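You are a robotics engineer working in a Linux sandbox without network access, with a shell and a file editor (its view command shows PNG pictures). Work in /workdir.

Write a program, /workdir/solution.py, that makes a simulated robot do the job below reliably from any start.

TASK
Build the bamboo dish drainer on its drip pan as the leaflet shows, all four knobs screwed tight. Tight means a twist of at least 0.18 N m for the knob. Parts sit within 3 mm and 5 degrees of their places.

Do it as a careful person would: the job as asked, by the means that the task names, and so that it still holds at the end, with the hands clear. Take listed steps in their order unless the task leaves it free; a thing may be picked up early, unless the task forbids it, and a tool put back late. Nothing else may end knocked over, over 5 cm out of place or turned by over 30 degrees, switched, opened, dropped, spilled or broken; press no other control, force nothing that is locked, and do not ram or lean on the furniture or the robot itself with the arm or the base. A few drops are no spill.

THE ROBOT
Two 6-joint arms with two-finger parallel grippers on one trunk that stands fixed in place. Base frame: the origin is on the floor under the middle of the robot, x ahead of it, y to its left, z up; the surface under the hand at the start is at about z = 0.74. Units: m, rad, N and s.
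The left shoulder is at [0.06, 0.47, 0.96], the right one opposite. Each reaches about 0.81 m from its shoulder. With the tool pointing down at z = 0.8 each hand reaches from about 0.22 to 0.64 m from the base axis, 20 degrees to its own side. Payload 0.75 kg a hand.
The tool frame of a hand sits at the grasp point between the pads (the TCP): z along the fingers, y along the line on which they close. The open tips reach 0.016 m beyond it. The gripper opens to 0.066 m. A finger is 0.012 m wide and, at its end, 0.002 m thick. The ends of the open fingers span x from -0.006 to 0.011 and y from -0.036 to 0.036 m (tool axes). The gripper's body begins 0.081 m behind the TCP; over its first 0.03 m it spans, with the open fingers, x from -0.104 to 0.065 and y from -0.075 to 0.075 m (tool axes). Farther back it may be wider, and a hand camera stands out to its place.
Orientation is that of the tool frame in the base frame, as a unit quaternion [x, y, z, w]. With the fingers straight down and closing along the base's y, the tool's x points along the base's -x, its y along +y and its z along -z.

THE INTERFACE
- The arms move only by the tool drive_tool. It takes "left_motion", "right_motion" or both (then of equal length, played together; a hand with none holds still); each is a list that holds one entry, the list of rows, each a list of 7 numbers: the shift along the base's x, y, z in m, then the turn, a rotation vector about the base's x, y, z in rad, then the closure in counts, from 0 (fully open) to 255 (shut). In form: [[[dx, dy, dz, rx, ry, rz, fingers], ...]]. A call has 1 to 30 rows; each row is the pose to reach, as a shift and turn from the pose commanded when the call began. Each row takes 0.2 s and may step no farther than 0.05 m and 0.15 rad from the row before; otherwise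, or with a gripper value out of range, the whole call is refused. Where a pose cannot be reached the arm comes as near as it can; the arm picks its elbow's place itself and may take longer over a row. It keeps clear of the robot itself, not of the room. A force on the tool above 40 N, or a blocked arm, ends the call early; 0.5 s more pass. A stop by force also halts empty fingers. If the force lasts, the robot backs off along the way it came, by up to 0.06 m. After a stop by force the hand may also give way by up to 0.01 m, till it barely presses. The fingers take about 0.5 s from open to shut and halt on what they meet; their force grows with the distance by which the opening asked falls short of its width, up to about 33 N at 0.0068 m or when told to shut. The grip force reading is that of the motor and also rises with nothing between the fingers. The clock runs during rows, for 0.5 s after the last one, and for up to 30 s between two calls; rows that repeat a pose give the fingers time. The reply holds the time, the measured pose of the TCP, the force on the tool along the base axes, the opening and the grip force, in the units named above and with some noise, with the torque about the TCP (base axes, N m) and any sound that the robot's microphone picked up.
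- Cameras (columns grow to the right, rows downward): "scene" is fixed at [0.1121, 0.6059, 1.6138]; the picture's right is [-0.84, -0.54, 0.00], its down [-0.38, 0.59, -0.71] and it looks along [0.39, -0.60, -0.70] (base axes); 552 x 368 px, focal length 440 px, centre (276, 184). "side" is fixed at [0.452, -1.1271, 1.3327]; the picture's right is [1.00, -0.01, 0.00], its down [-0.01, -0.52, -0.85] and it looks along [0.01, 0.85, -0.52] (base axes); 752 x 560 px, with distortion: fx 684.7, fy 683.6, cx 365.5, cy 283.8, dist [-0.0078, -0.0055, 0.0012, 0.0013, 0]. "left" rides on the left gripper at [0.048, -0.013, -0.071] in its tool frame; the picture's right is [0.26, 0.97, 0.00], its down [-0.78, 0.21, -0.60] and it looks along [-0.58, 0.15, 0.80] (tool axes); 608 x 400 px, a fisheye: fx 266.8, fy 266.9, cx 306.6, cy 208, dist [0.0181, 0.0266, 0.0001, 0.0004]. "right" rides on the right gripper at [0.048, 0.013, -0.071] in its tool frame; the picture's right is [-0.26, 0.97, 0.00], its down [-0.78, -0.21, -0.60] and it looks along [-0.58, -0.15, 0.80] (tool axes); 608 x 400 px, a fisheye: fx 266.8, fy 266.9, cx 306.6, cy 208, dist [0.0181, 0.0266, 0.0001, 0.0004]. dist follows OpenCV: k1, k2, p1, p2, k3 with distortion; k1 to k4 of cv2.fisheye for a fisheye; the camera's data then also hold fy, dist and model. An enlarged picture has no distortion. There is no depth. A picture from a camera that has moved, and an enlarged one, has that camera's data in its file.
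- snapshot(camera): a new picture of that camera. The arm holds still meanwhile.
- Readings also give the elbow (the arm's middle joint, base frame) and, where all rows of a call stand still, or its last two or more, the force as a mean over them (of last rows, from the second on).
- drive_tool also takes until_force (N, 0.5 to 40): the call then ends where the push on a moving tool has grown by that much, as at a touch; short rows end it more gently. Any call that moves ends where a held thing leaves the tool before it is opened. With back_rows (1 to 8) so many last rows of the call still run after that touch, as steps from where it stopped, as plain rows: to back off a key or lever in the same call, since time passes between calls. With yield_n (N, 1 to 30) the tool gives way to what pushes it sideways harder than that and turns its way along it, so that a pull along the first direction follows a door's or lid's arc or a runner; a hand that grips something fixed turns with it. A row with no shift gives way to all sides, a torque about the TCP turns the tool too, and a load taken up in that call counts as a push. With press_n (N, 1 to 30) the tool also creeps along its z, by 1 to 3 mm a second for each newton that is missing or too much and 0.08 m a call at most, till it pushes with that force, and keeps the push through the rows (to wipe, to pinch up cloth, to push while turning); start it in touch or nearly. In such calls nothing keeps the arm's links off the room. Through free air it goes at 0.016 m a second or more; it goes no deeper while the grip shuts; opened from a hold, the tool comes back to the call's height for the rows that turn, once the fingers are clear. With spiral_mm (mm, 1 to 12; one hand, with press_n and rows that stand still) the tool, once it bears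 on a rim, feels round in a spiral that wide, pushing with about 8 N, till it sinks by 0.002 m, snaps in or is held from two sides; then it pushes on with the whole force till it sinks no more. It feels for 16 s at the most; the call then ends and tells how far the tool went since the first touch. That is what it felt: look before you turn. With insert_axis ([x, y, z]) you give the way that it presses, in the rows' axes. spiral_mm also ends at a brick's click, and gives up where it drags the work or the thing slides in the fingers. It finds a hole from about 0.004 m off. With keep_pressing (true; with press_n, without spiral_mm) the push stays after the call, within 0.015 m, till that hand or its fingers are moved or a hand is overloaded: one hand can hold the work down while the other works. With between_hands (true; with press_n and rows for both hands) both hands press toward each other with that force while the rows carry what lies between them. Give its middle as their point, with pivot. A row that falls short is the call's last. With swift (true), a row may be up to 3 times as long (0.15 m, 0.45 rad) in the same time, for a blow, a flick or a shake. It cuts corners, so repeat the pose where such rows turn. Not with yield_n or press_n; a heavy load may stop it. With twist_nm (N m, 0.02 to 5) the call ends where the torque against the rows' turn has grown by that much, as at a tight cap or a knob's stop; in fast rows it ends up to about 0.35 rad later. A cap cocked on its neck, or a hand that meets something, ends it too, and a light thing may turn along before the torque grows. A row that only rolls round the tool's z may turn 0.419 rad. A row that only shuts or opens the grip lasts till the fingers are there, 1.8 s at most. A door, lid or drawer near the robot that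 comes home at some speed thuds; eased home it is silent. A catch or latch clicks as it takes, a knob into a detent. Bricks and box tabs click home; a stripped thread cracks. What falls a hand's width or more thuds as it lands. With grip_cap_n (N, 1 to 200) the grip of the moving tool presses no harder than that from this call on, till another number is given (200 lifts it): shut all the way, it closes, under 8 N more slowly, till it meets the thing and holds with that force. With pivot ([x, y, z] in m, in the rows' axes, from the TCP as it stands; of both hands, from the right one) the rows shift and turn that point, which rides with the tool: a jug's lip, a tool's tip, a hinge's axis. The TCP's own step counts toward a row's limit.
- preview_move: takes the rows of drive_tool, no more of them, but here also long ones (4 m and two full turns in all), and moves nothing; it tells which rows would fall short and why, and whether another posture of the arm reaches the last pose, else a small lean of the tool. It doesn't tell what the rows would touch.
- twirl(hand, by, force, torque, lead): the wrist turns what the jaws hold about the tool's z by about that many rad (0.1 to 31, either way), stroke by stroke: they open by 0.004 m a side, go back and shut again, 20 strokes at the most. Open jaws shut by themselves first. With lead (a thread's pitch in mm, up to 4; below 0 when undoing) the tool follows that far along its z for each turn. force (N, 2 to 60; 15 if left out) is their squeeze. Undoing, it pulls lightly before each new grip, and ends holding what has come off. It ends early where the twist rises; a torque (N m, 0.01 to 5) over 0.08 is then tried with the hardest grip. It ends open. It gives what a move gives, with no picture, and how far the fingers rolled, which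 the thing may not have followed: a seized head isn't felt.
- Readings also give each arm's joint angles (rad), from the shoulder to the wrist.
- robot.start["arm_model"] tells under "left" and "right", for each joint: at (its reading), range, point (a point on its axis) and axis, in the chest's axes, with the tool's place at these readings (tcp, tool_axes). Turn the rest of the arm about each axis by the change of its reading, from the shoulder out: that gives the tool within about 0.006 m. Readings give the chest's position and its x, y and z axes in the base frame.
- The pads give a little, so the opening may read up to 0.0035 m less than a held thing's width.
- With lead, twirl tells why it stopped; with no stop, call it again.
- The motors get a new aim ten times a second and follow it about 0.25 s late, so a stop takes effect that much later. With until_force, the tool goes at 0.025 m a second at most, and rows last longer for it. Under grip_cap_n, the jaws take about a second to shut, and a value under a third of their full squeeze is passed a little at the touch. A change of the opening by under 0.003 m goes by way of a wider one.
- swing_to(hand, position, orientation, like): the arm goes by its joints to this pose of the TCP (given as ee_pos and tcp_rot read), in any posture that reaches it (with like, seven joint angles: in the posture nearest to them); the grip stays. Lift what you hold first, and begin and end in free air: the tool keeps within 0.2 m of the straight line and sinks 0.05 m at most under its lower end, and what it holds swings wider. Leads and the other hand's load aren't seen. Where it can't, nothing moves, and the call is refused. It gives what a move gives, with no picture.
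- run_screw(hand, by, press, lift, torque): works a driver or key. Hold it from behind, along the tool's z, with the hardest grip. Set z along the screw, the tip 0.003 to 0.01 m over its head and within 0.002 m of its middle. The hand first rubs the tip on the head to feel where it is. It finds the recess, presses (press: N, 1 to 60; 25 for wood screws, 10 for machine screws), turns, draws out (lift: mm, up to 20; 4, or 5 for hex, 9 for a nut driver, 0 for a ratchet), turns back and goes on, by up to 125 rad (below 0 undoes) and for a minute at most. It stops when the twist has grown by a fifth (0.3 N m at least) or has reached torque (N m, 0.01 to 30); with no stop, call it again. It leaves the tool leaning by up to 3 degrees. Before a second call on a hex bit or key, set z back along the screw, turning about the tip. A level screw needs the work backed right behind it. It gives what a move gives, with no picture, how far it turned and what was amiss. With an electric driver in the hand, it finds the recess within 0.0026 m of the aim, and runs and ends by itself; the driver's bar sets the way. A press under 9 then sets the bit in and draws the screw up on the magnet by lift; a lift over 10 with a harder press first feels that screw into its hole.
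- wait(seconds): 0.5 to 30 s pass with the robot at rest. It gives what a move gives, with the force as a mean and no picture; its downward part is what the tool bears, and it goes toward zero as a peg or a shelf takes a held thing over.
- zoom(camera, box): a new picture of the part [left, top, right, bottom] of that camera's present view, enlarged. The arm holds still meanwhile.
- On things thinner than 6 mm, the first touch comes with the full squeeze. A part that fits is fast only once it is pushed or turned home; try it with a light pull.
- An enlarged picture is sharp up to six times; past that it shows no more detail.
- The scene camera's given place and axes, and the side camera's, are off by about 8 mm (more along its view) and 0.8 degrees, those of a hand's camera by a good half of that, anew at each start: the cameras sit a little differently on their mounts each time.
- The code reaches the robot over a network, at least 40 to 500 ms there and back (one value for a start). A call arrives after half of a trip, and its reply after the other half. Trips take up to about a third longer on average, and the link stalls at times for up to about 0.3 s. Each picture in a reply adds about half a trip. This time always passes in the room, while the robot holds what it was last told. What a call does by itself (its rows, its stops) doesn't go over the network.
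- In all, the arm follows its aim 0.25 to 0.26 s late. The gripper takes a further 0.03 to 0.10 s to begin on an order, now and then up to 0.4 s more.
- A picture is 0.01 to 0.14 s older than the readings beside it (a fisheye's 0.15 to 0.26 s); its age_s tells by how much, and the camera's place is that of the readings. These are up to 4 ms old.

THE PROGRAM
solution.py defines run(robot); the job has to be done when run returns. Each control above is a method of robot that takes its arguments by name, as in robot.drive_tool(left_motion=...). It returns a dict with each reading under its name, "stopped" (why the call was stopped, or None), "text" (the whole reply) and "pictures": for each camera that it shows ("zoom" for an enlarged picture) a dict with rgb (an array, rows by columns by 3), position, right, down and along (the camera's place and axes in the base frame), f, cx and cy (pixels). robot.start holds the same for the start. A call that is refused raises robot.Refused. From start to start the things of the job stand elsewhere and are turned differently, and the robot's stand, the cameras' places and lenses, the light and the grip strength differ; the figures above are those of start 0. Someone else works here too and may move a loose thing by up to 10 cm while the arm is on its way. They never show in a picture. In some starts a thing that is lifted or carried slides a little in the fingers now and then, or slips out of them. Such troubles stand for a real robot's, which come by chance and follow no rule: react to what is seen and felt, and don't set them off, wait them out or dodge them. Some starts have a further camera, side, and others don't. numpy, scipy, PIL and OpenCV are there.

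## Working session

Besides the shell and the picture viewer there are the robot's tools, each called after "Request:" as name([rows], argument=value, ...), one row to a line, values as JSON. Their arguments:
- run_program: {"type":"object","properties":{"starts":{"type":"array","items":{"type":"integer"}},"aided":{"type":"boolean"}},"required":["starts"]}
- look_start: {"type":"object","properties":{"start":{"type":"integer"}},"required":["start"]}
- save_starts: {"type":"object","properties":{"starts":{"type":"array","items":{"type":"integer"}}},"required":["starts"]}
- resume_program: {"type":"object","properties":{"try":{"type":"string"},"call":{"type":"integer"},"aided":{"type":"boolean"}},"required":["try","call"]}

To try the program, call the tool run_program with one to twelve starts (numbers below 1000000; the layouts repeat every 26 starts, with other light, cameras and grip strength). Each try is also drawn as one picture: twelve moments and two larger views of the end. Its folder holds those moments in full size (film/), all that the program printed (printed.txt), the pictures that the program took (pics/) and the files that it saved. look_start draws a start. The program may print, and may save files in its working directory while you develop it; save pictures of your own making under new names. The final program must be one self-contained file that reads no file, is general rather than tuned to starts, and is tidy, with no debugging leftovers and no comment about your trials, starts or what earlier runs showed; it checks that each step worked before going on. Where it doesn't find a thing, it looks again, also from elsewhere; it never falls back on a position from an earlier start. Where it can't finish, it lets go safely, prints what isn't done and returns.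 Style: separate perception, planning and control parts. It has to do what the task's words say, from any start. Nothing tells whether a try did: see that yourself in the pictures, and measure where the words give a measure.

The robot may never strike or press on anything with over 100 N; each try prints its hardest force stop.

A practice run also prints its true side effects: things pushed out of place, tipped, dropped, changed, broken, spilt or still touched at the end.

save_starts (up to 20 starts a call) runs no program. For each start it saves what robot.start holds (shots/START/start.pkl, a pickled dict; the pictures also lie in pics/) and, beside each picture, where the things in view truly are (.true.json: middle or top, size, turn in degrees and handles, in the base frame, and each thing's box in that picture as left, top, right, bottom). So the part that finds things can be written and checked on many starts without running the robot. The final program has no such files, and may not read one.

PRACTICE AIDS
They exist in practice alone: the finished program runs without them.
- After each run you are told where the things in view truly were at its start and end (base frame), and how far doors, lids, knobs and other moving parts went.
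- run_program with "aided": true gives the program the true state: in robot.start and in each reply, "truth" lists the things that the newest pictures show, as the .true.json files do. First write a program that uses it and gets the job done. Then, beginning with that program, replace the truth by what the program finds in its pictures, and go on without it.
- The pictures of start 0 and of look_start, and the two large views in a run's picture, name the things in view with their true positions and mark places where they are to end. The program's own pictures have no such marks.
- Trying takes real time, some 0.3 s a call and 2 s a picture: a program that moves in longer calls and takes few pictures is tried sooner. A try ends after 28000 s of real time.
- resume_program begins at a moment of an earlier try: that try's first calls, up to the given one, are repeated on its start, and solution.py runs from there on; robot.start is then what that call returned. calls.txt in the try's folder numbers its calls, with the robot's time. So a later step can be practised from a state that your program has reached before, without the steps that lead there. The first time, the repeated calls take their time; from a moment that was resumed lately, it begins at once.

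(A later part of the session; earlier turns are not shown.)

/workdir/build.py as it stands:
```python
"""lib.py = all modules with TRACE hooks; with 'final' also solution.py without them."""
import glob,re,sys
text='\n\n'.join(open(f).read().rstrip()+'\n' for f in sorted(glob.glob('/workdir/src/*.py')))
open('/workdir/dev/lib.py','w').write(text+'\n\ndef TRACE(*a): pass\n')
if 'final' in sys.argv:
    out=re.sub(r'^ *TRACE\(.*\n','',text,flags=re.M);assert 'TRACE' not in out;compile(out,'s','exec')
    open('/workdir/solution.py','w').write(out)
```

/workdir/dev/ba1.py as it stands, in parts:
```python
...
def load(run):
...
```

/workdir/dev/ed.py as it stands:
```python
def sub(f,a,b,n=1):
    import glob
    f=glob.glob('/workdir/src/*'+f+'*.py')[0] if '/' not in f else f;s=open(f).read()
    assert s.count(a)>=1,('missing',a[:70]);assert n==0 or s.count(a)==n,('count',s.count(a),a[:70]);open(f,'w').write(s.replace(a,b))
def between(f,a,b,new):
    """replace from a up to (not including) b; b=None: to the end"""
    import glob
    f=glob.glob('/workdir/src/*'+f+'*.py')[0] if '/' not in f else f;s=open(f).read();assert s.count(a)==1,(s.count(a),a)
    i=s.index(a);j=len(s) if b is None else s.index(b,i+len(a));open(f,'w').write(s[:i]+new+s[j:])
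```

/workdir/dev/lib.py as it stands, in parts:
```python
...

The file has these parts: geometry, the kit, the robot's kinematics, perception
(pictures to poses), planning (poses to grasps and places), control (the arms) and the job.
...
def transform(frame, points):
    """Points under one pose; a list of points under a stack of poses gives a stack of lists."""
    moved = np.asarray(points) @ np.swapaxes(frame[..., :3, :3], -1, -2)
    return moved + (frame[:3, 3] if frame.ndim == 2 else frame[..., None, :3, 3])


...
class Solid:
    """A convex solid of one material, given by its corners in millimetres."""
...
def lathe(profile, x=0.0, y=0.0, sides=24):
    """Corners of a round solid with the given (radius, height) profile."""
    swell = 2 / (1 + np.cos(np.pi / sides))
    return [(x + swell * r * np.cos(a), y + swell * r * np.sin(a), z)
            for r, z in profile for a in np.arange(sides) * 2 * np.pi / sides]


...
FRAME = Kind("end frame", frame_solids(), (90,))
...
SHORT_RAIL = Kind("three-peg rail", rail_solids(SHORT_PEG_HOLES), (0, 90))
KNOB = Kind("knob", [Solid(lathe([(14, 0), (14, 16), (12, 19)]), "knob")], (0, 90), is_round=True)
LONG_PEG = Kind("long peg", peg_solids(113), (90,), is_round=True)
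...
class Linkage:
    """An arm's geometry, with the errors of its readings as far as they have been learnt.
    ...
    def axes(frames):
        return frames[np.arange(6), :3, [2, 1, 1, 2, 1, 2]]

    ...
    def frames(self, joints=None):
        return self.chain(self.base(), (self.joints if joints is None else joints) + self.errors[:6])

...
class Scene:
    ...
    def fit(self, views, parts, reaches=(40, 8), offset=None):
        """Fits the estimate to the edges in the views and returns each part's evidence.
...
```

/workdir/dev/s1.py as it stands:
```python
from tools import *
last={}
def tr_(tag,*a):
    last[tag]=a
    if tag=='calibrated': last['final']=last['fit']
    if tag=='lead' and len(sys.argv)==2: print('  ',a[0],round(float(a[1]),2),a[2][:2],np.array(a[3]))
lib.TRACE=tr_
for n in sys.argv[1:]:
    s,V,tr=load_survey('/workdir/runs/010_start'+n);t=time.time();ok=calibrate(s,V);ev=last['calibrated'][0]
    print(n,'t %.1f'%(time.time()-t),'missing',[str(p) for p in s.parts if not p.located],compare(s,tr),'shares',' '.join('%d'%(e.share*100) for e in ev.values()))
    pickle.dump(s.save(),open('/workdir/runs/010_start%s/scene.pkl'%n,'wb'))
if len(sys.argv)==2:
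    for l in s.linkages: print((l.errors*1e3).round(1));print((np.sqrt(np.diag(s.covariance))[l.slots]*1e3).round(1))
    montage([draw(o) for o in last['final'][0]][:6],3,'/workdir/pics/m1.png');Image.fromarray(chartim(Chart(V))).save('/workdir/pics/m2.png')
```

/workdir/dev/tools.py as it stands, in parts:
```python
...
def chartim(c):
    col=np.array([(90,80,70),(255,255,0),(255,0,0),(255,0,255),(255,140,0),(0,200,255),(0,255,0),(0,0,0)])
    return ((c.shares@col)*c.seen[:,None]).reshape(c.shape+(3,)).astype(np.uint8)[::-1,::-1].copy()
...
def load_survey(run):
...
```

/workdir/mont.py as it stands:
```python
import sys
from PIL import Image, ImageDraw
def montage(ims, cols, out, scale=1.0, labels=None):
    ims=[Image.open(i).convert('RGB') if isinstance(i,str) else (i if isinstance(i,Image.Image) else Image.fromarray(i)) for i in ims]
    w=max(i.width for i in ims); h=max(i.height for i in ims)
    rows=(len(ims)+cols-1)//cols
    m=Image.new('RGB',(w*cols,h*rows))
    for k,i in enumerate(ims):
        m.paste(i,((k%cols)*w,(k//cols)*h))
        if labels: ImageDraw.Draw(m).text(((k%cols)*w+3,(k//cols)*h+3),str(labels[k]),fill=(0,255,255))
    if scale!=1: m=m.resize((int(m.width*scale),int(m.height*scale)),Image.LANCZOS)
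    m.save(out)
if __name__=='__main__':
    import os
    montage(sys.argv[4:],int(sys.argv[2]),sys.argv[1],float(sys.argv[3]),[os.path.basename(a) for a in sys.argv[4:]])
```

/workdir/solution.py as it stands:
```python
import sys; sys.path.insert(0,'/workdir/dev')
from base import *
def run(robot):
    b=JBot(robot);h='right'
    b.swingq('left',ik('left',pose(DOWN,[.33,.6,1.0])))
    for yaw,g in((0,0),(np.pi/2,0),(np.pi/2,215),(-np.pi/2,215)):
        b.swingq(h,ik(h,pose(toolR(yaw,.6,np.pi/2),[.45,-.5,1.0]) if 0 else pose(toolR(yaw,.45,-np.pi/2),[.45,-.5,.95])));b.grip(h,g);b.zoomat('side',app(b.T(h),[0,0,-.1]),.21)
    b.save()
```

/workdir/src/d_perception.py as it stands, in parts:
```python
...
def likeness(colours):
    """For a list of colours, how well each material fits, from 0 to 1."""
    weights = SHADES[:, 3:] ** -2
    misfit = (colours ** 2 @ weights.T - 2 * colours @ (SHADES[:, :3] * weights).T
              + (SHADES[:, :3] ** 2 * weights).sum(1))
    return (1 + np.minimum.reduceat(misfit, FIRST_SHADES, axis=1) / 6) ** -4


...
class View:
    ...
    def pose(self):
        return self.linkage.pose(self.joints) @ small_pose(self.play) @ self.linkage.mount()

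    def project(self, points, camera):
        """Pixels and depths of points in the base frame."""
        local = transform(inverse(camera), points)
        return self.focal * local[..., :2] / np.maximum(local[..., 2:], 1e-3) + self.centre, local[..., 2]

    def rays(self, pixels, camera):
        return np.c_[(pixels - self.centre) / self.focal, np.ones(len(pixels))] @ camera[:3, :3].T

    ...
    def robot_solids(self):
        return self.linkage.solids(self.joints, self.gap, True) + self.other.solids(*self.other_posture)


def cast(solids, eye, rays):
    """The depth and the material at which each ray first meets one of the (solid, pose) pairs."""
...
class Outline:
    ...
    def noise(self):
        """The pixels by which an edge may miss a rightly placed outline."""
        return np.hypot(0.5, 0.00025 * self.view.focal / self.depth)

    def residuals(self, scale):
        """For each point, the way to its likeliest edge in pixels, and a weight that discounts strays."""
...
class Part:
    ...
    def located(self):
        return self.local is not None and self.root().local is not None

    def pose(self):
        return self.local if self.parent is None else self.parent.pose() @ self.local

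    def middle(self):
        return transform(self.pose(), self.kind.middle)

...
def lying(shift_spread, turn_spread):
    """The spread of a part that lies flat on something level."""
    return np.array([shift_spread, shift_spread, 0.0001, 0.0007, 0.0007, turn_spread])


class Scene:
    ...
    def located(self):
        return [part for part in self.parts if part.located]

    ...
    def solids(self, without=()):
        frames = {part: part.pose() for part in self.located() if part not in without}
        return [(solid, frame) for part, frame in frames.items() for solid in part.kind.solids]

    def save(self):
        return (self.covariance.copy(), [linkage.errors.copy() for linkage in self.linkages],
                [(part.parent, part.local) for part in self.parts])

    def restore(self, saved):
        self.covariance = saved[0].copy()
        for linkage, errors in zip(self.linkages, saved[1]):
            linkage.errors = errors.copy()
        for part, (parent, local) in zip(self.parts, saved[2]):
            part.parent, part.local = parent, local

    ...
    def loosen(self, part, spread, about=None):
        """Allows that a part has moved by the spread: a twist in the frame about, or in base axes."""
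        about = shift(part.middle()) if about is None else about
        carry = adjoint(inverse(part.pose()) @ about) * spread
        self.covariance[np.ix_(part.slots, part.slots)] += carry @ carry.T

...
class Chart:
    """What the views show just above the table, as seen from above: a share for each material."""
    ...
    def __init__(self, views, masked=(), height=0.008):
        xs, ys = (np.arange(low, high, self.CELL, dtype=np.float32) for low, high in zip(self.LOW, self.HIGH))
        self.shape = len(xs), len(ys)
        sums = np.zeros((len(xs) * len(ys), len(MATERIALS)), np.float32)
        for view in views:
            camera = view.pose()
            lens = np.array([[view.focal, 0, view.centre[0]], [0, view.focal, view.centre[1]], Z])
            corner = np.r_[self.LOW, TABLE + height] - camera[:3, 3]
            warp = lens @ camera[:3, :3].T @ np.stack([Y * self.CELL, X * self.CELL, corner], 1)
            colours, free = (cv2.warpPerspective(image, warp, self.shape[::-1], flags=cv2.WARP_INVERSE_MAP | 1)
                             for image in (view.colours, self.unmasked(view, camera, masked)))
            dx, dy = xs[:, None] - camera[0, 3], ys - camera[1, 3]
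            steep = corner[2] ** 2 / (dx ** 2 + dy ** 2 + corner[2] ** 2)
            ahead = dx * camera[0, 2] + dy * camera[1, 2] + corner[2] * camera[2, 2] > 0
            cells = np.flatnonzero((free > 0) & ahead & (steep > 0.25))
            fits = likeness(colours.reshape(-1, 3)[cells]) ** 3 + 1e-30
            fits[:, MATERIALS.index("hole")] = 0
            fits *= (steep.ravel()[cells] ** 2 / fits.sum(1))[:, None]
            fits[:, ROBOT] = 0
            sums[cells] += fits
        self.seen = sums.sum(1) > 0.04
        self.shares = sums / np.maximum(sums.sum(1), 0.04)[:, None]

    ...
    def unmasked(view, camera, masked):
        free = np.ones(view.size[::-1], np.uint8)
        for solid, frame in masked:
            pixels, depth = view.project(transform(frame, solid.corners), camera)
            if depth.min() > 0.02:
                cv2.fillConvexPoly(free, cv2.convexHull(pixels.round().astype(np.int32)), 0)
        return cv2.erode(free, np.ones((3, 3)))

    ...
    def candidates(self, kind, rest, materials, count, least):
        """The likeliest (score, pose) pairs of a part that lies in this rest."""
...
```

View /workdir/pics/m1.png

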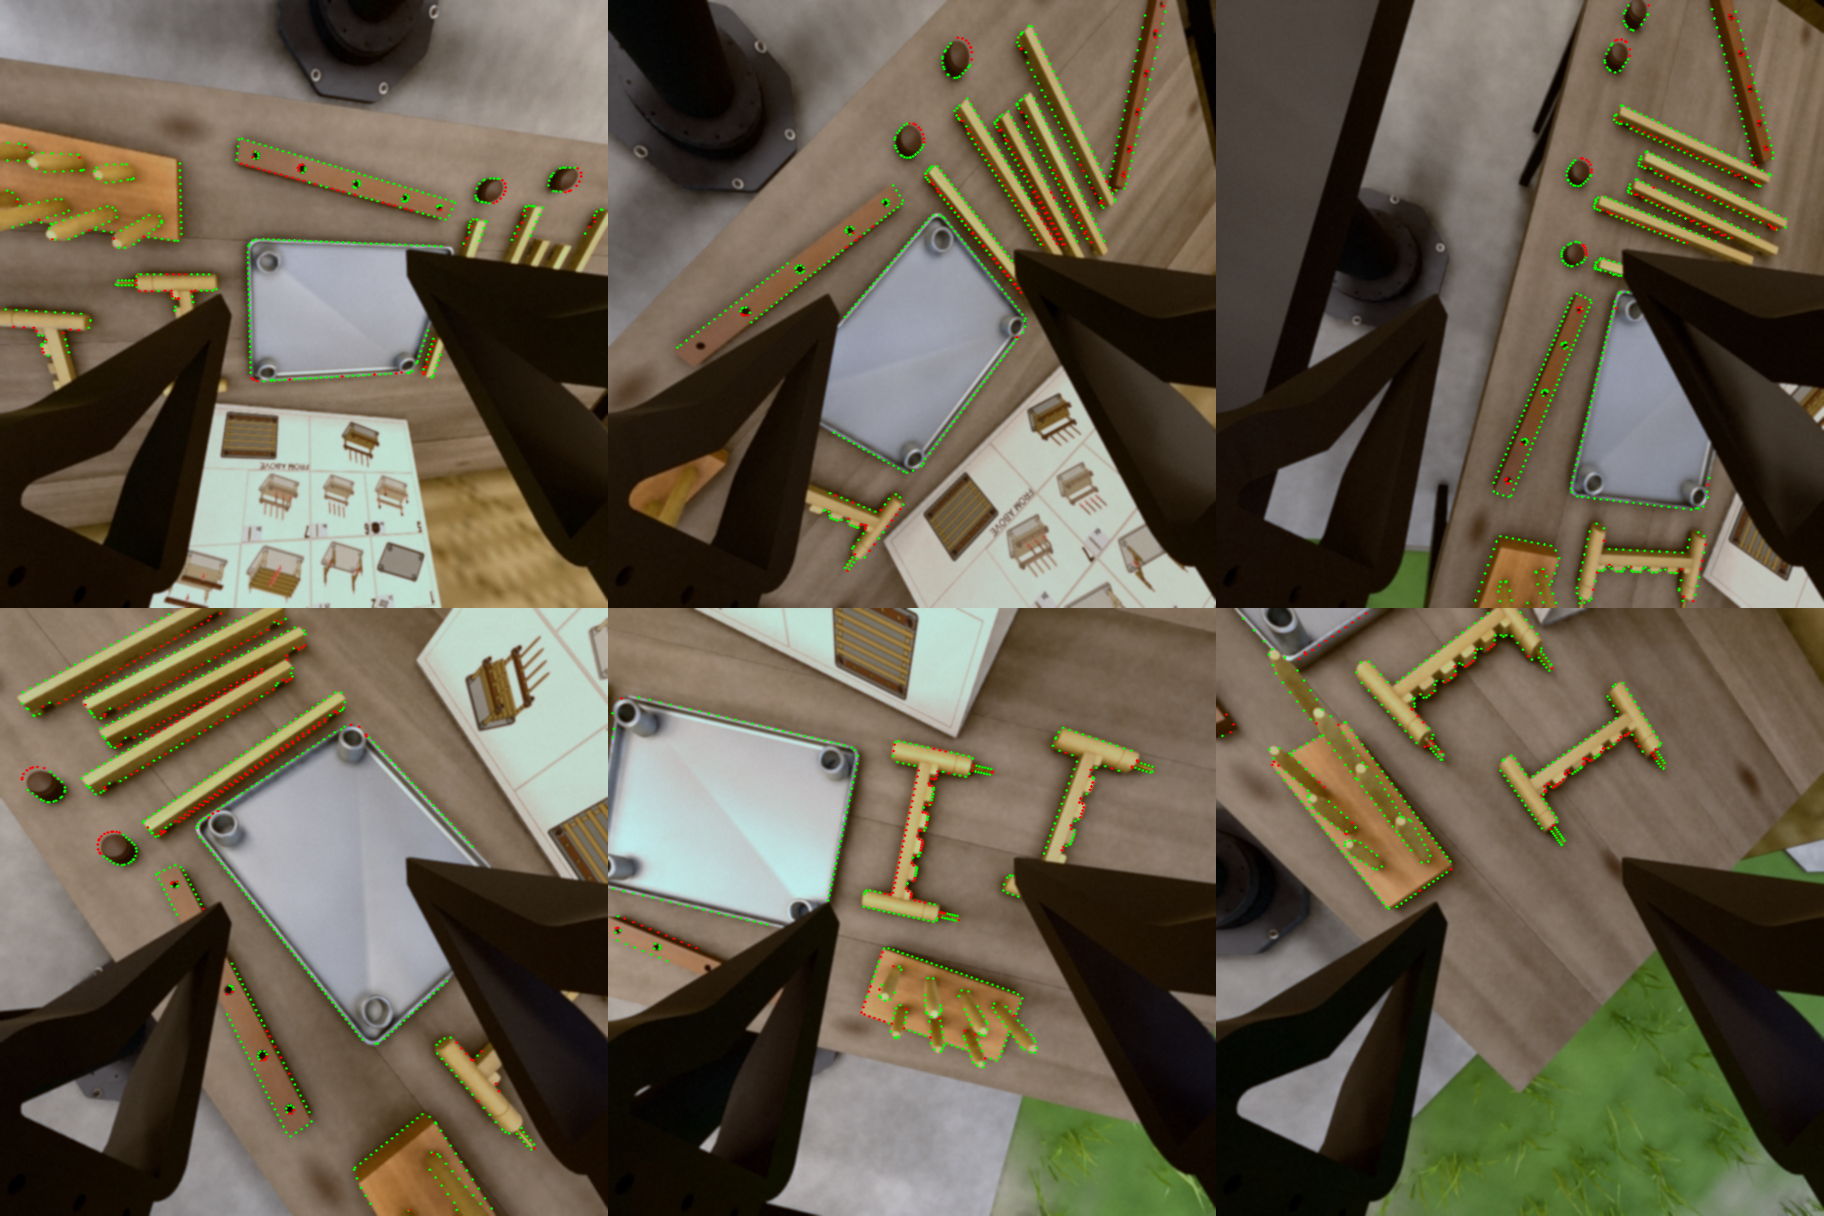

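```bash
cd /workdir; cp pics/m1.png pics/m3.png; python3 dev/s1.py 0 | grep frame | tail -6
```

```text
   end frame 0.67 [ 0.611 -0.388] [0.987 0.   ]
   end frame 0.64 [0.616 0.175] [0. 0.]
   end frame 0.56 [0.483 0.116] [0. 0.]
   end frame 0.65 [ 0.618 -0.36 ] [0.    0.955]
   end frame 0.91 [ 0.612 -0.384] [0.937 0.569]
0 t 14.8 missing ['end frame'] mean [ 0.7 13.   0.1] maxdev 161.3 shares 93 88 80 94 93 85 88 87 88 86 69 86 91 81 93 91 92 92 90 89 91
```

```bash
cd /workdir; cat > dev/s3.py <<'E'
from tools import *
def ld(n):
    s,V,tr=load_survey('/workdir/runs/010_start'+n);s.restore(pickle.load(open('/workdir/runs/010_start%s/scene.pkl'%n,'rb')))
    for p in s.parts[-7:]: p.parent=s.block
    return s,V
s,V=ld('0');c=Chart(V,s.solids());print([(a,b[:2,3]) for a,b in c.candidates(FRAME,FRAME.rests[0],('bamboo',),4,.3)])
last={};lib.TRACE=lambda t,*a:last.__setitem__(t,a)
S=[ld(n) for n in '368']
for r,h,r2,h2 in((14,16,12,19),(14,14,12,17),(14,13,12,16),(13.5,13,11.5,16),(14,12,12,15),(14,13,12,17),(13,13,11,16)):
    KNOB.solids=[Solid(lathe([(r,0),(r,h),(r2,h2)]),'knob')];R=[]
    for s,V in S:
        sv=s.save();K=[p for p in s.located() if p.kind is KNOB]
        for p in K: s.loosen(p,lying(.003,0))
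        s.fit(V,K,(8,6))
        for o in last['fit'][0]:
            off,w=o.residuals(o.noise()*6);R+=list((off*o.depth/o.view.focal*1e3)[w>.1])
        s.restore(sv)
    print(r,h,r2,h2,np.median(R).round(2),np.median(abs(R-np.median(R))).round(2))
E
python3 dev/s3.py
```

```text
[(np.float32(0.40169367), array([ 0.886, -0.826])), (np.float32(0.3572653), array([ 0.51, -0.81])), (np.float32(0.3289709), array([0.91 , 0.614])), (np.float32(0.32419622), array([ 0.262, -0.834]))]
14 16 12 19 -0.54 0.44
14 14 12 17 -0.5 0.35
14 13 12 16 -0.37 0.24
13.5 13 11.5 16 0.03 0.2
14 12 12 15 -0.21 0.14
14 13 12 17 -0.38 0.28
13 13 11 16 0.4 0.29
```

```bash
cd /workdir; python3 - <<'E'
import sys;sys.path.insert(0,'dev')
exec(open('dev/s3.py').read().split('last={}')[0])
print([(str(p),p.middle()[:2].round(3)) for p in s.located()][:6])
Image.fromarray(chartim(c)[100:400,500:]).save('pics/m2.png')
E
```

```text
[(np.float32(0.40169367), array([ 0.886, -0.826])), (np.float32(0.3572653), array([ 0.51, -0.81])), (np.float32(0.3289709), array([0.91 , 0.614])), (np.float32(0.32419622), array([ 0.262, -0.834]))]
[('drip pan', array([ 0.656, -0.138])), ('peg block', array([ 0.432, -0.407])), ('four-peg rail', array([0.731, 0.348])), ('three-peg rail', array([ 0.451, -0.152])), ('end frame', array([ 0.612, -0.383])), ('slat', array([0.606, 0.157]))]
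```

View /workdir/pics/m2.png

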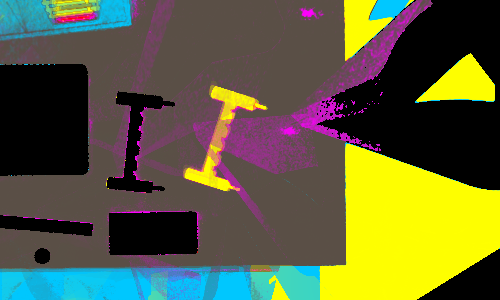

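```bash
cd /workdir/dev; python3 - <<'E'
from ed import *
sub('kit','[(14, 0), (14, 16), (12, 19)]','[(13.9, 0), (13.9, 12), (11.8, 15)]')
sub('perception','self.unmasked(view, camera, masked)))','self.unmasked(view, camera, [*masked, *view.robot_solids()])))')
between('perception','            pixels, depth = view.project(transform(frame, solid.corners), camera)\n            if depth.min()','        return cv2.erode','''            points = np.linspace(solid.edges[:, 0], solid.edges[:, 1], 12 if solid.material == "robot" else 2)
            pixels, depth = view.project(transform(frame, points), camera)
            if (depth > 0.01).sum() > 2:
                cv2.fillConvexPoly(free, cv2.convexHull(pixels[depth > 0.01].round().astype(np.int32)), 0)
''')
E
cd ..; python3 build.py; python3 - <<'E'
import sys;sys.path.insert(0,'dev')
exec(open('dev/s3.py').read().split('s,V=ld')[0])
from scipy.cluster.vq import kmeans2
D={3:[],7:[]}
for n in '0 1 2 3 4 5 6 7 8 9 21 22'.split():
    s,V=ld(n)
    for v in V[1::2]:
        g=np.mgrid[0:608:3,0:608:3];u=np.c_[g[1].ravel(),g[0].ravel()];C=v.pose()
        m=cast([x for x in s.solids() if x[0].material=='knob']+v.robot_solids()[:2],C[:3,3],v.rays(u,C))[1].reshape(g[0].shape)
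        for k,e in((3,3),(7,25)):
            ok=cv2.erode((m==k).astype(np.uint8),np.ones((e,e))).ravel()>0;F=v.colours[u[ok,1],u[ok,0]]
            D[k].append(F[F[:,0]<55][::10] if k==7 else F)
for k in D:
    X_=np.vstack(D[k]);mu,l=kmeans2(X_/[14,4,5],6,minit='++',seed=1);print(np.bincount(likeness(X_).argmax(1))/len(X_))
    for j in range(6): print(k,round((l==j).mean(),2),np.median(X_[l==j],0).round(),X_[l==j].std(0).round())
E
```

```text
[0.068 0.    0.01  0.675 0.    0.    0.242 0.005]
3 0.15 [36. 21. 16.] [6. 2. 3.]
3 0.19 [65. 23. 13.] [7. 2. 2.]
3 0.09 [22. 16. 12.] [6. 3. 3.]
3 0.26 [85. 21. 12.] [8. 2. 2.]
3 0.14 [53. 25. 19.] [7. 2. 3.]
3 0.16 [74. 25. 18.] [8. 2. 2.]
[0.011 0.    0.001 0.001 0.    0.014 0.099 0.875]
7 0.12 [14. -1. -3.] [7. 2. 2.]
7 0.3 [12.  4.  6.] [4. 1. 2.]
7 0.04 [36.  9. 13.] [9. 4. 4.]
7 0.09 [28.  2.  2.] [9. 2. 2.]
7 0.17 [18.  6.  9.] [6. 2. 2.]
7 0.27 [7. 0. 3.] [4. 2. 3.]
```

```bash
cd /workdir/dev; python3 - <<'E'
from ed import *
between('perception','    "knob": [(80','    "block": [(148','    "knob": [(80, 23, 14, 14, 3.5, 4.5), (50, 24, 17, 14, 3.5, 5), (27, 18, 14, 10, 3.5, 5)],\n')
between('perception','    "hole": [(24','}\nMATERIALS','''    "hole": [(24, 18, 11, 14, 5, 5), (55, 27, 18, 14, 5, 6)],
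    "robot": [(12, 1, 2, 12, 3, 5), (22, 6, 9, 10, 3, 4)],
''')
E
cd ..; python3 build.py; (python3 dev/s1.py 0 1 2 3 4 5 & python3 dev/s1.py 6 7 8 9 21 22; wait); python3 - <<'E'
import sys;sys.path.insert(0,'dev')
from tools import *
L=Linkage('right',[.06,-.47,.96])
def grav(q):
    F=L.frames(q);A=L.axes(F);P=F[:6,:3,3];coms=np.array([(P[1]+P[2])/2,(P[2]+P[3])/2,transform(F[-1],[-.015,0,-.11])]);m=np.array([.8,.73,.8])
    return np.array([sum(A[j]@np.cross(coms[k]-P[j],-9.81*m[k]*Z) for k in range(max(0,min(j-1,2)),3)) for j in range(6)])
for n in '0 1 2 3 4 5 21'.split():
    o,_=pickle.load(open('runs/010_start%s/out.pkl'%n,'rb'));ix=[i for i in range(16) if i%8]
    d=np.array([o[i][2]-o[i][1] for i in ix]);g=np.array([grav(o[i][1]) for i in ix]);s=np.sign([o[i][1]-o[i-1][1] for i in ix]);t=''
    for j in range(6):
        A=np.c_[g[:,j],s[:,j]];x=np.linalg.lstsq(A,d[:,j],rcond=1e-6)[0];t+=' | %5.1f %5.1f r%.1f'%(*x*1e3,(d[:,j]-A@x).std()*1e3)
    print(n,t)
print(g)
E
```

```text
0 t 12.5 missing [] mean [-0.2  2.7  0.1] maxdev 2.4 shares 93 88 81 95 92 93 89 85 86 89 86 100 100 99 100 93 91 92 91 92 89 88
1 t 10.7 missing [] mean [1.7 4.2 0.1] maxdev 2.1 shares 94 97 79 89 86 88 83 79 88 76 73 100 96 91 91 90 92 93 90 72 73 84
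2 t 12.0 missing [] mean [-6.2 -3.9  0.1] maxdev 3.9 shares 94 98 97 94 91 90 83 86 87 83 86 100 100 95 97 94 96 92 97 88 90 97
3 t 11.0 missing [] mean [ 6.2 -1.4  0.1] maxdev 2.3 shares 80 98 91 89 96 92 87 88 81 82 88 100 100 99 100 95 93 96 95 95 85 87
4 t 10.6 missing [] mean [-2.4 -1.   0.1] maxdev 1.6 shares 89 99 90 93 93 94 92 91 86 88 88 100 100 100 100 93 92 92 95 93 93 90
5 t 13.6 missing [] mean [2.4 4.5 0.1] maxdev 3.5 shares 69 99 78 89 91 91 90 81 74 82 87 98 97 96 87 91 92 95 96 91 84 92
6 t 11.0 missing [] mean [ 0.6 -1.7  0.1] maxdev 1.2 shares 84 89 93 88 92 93 82 82 74 88 86 100 100 96 99 91 91 92 95 88 90 97
7 t 12.9 missing [] mean [-5.   3.4  0.1] maxdev 3.1 shares 81 96 87 94 95 94 88 89 93 90 90 100 100 100 100 94 95 91 93 88 93 92
8 t 12.5 missing [] mean [1.6 4.4 0.1] maxdev 3.0 shares 95 88 91 99 94 89 80 88 87 76 82 100 100 99 100 88 93 93 93 89 92 93
9 t 14.2 missing [] mean [0.  2.8 0.1] maxdev 2.1 shares 89 98 86 95 93 93 95 86 91 81 84 100 100 100 100 97 98 94 95 94 89 91
21 t 11.6 missing [] mean [ 5.1 -1.2  0.1] maxdev 2.8 shares 66 90 83 89 96 92 84 87 87 87 87 99 100 100 100 91 90 94 97 85 77 86
22 t 13.1 missing [] mean [-1.1 -4.4  0. ] maxdev 5.1 shares 90 91 84 85 72 70 76 73 77 76 72 100 100 100 100 91 87 91 97 90 90 90
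0  |   0.0  -1.6 r1.4 |   2.2 -10.2 r4.9 |   2.5  -8.0 r2.5 |  16.6  -3.8 r4.1 |   6.7  -5.6 r2.1 |  50.9  -6.6 r4.0
1  |   0.0  -1.4 r1.4 |   2.5  -8.0 r7.0 |   2.3  -7.9 r3.2 |  15.6  -2.7 r5.4 |   9.0  -5.1 r3.8 |  26.4  -4.7 r5.8
2  |   0.0  -1.5 r2.4 |   2.9 -10.4 r5.1 |   2.3  -7.6 r2.2 |  10.6  -5.1 r6.8 |   8.3  -4.4 r2.6 |  -6.3  -6.0 r7.4
3  |   0.0  -1.1 r1.7 |   2.4  -8.1 r6.8 |   2.3  -8.6 r2.3 |  17.6  -0.7 r6.2 |  11.4  -4.4 r2.9 |  49.4  -4.8 r6.2
4  |   0.0  -1.5 r2.0 |   2.6  -7.2 r7.3 |   3.0 -10.2 r2.2 |   8.7  -5.3 r7.2 |  -0.7  -4.5 r3.1 |  51.2  -3.9 r9.0
5  |   0.0  -1.4 r1.3 |   2.3  -8.9 r6.7 |   2.4  -7.7 r1.9 |  13.4  -3.4 r2.7 |   6.8  -4.3 r2.0 |  37.3  -4.0 r4.3
21  |   0.0  -1.1 r2.1 |   2.5  -9.7 r4.4 |   2.3  -7.3 r2.2 |  11.1  -5.1 r4.1 |  11.7  -5.0 r4.0 |  66.9  -3.4 r4.6
[[ 0.     6.361  3.589 -0.26   0.177  0.06 ]
 [ 0.     4.607  3.606 -0.18   0.243  0.048]
 [ 0.     5.548  3.245 -0.107  0.142  0.029]
 [ 0.     5.297  3.635 -0.026  0.322  0.017]
 [ 0.     5.142  3.396 -0.285  0.078  0.042]
 [ 0.     4.285  2.965 -0.311 -0.178  0.047]
 [ 0.     2.741  3.08   0.07   0.229 -0.011]
 [ 0.     6.361  3.589  0.259  0.178 -0.06 ]
 [ 0.     4.678  3.605  0.187  0.237 -0.049]
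 [ 0.     5.567  3.248  0.108  0.142 -0.029]
 [ 0.     5.321  3.635  0.034  0.32  -0.017]
 [ 0.     5.241  3.397  0.289  0.074 -0.043]
 [ 0.     4.338  2.945  0.315 -0.189 -0.05 ]
 [ 0.     2.742  3.077 -0.067  0.234  0.011]]
```

```bash
cd /workdir && ls && wc -l src/*.py dev/*.py && cat build.py
```

```text
build.py
dev
last.sh
layouts.py
mont.py
pics
runs
shots
solution.py
src
start0
   142 src/a_geometry.py
    80 src/b_kit.py
   113 src/c_kinematics.py
   644 src/d_perception.py
    41 dev/ba1.py
    42 dev/ba2.py
    86 dev/base.py
    16 dev/chroma.py
    16 dev/col1.py
     9 dev/ed.py
    15 dev/fing.py
    13 dev/hand1.py
    28 dev/kin1.py
    16 dev/kin2.py
   988 dev/lib.py
    12 dev/plot.py
    14 dev/s1.py
     5 dev/s2.py
    18 dev/s3.py
    29 dev/sift1.py
    10 dev/t1.py
    20 dev/t2.py
     8 dev/t3.py
    30 dev/tools.py
   135 dev/vis.py
  2530 total
"""lib.py = all modules with TRACE hooks; with 'final' also solution.py without them."""
import glob,re,sys
text='\n\n'.join(open(f).read().rstrip()+'\n' for f in sorted(glob.glob('/workdir/src/*.py')))
open('/workdir/dev/lib.py','w').write(text+'\n\ndef TRACE(*a): pass\n')
if 'final' in sys.argv:
    out=re.sub(r'^ *TRACE\(.*\n','',text,flags=re.M);assert 'TRACE' not in out;compile(out,'s','exec')
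    open('/workdir/solution.py','w').write(out)
```

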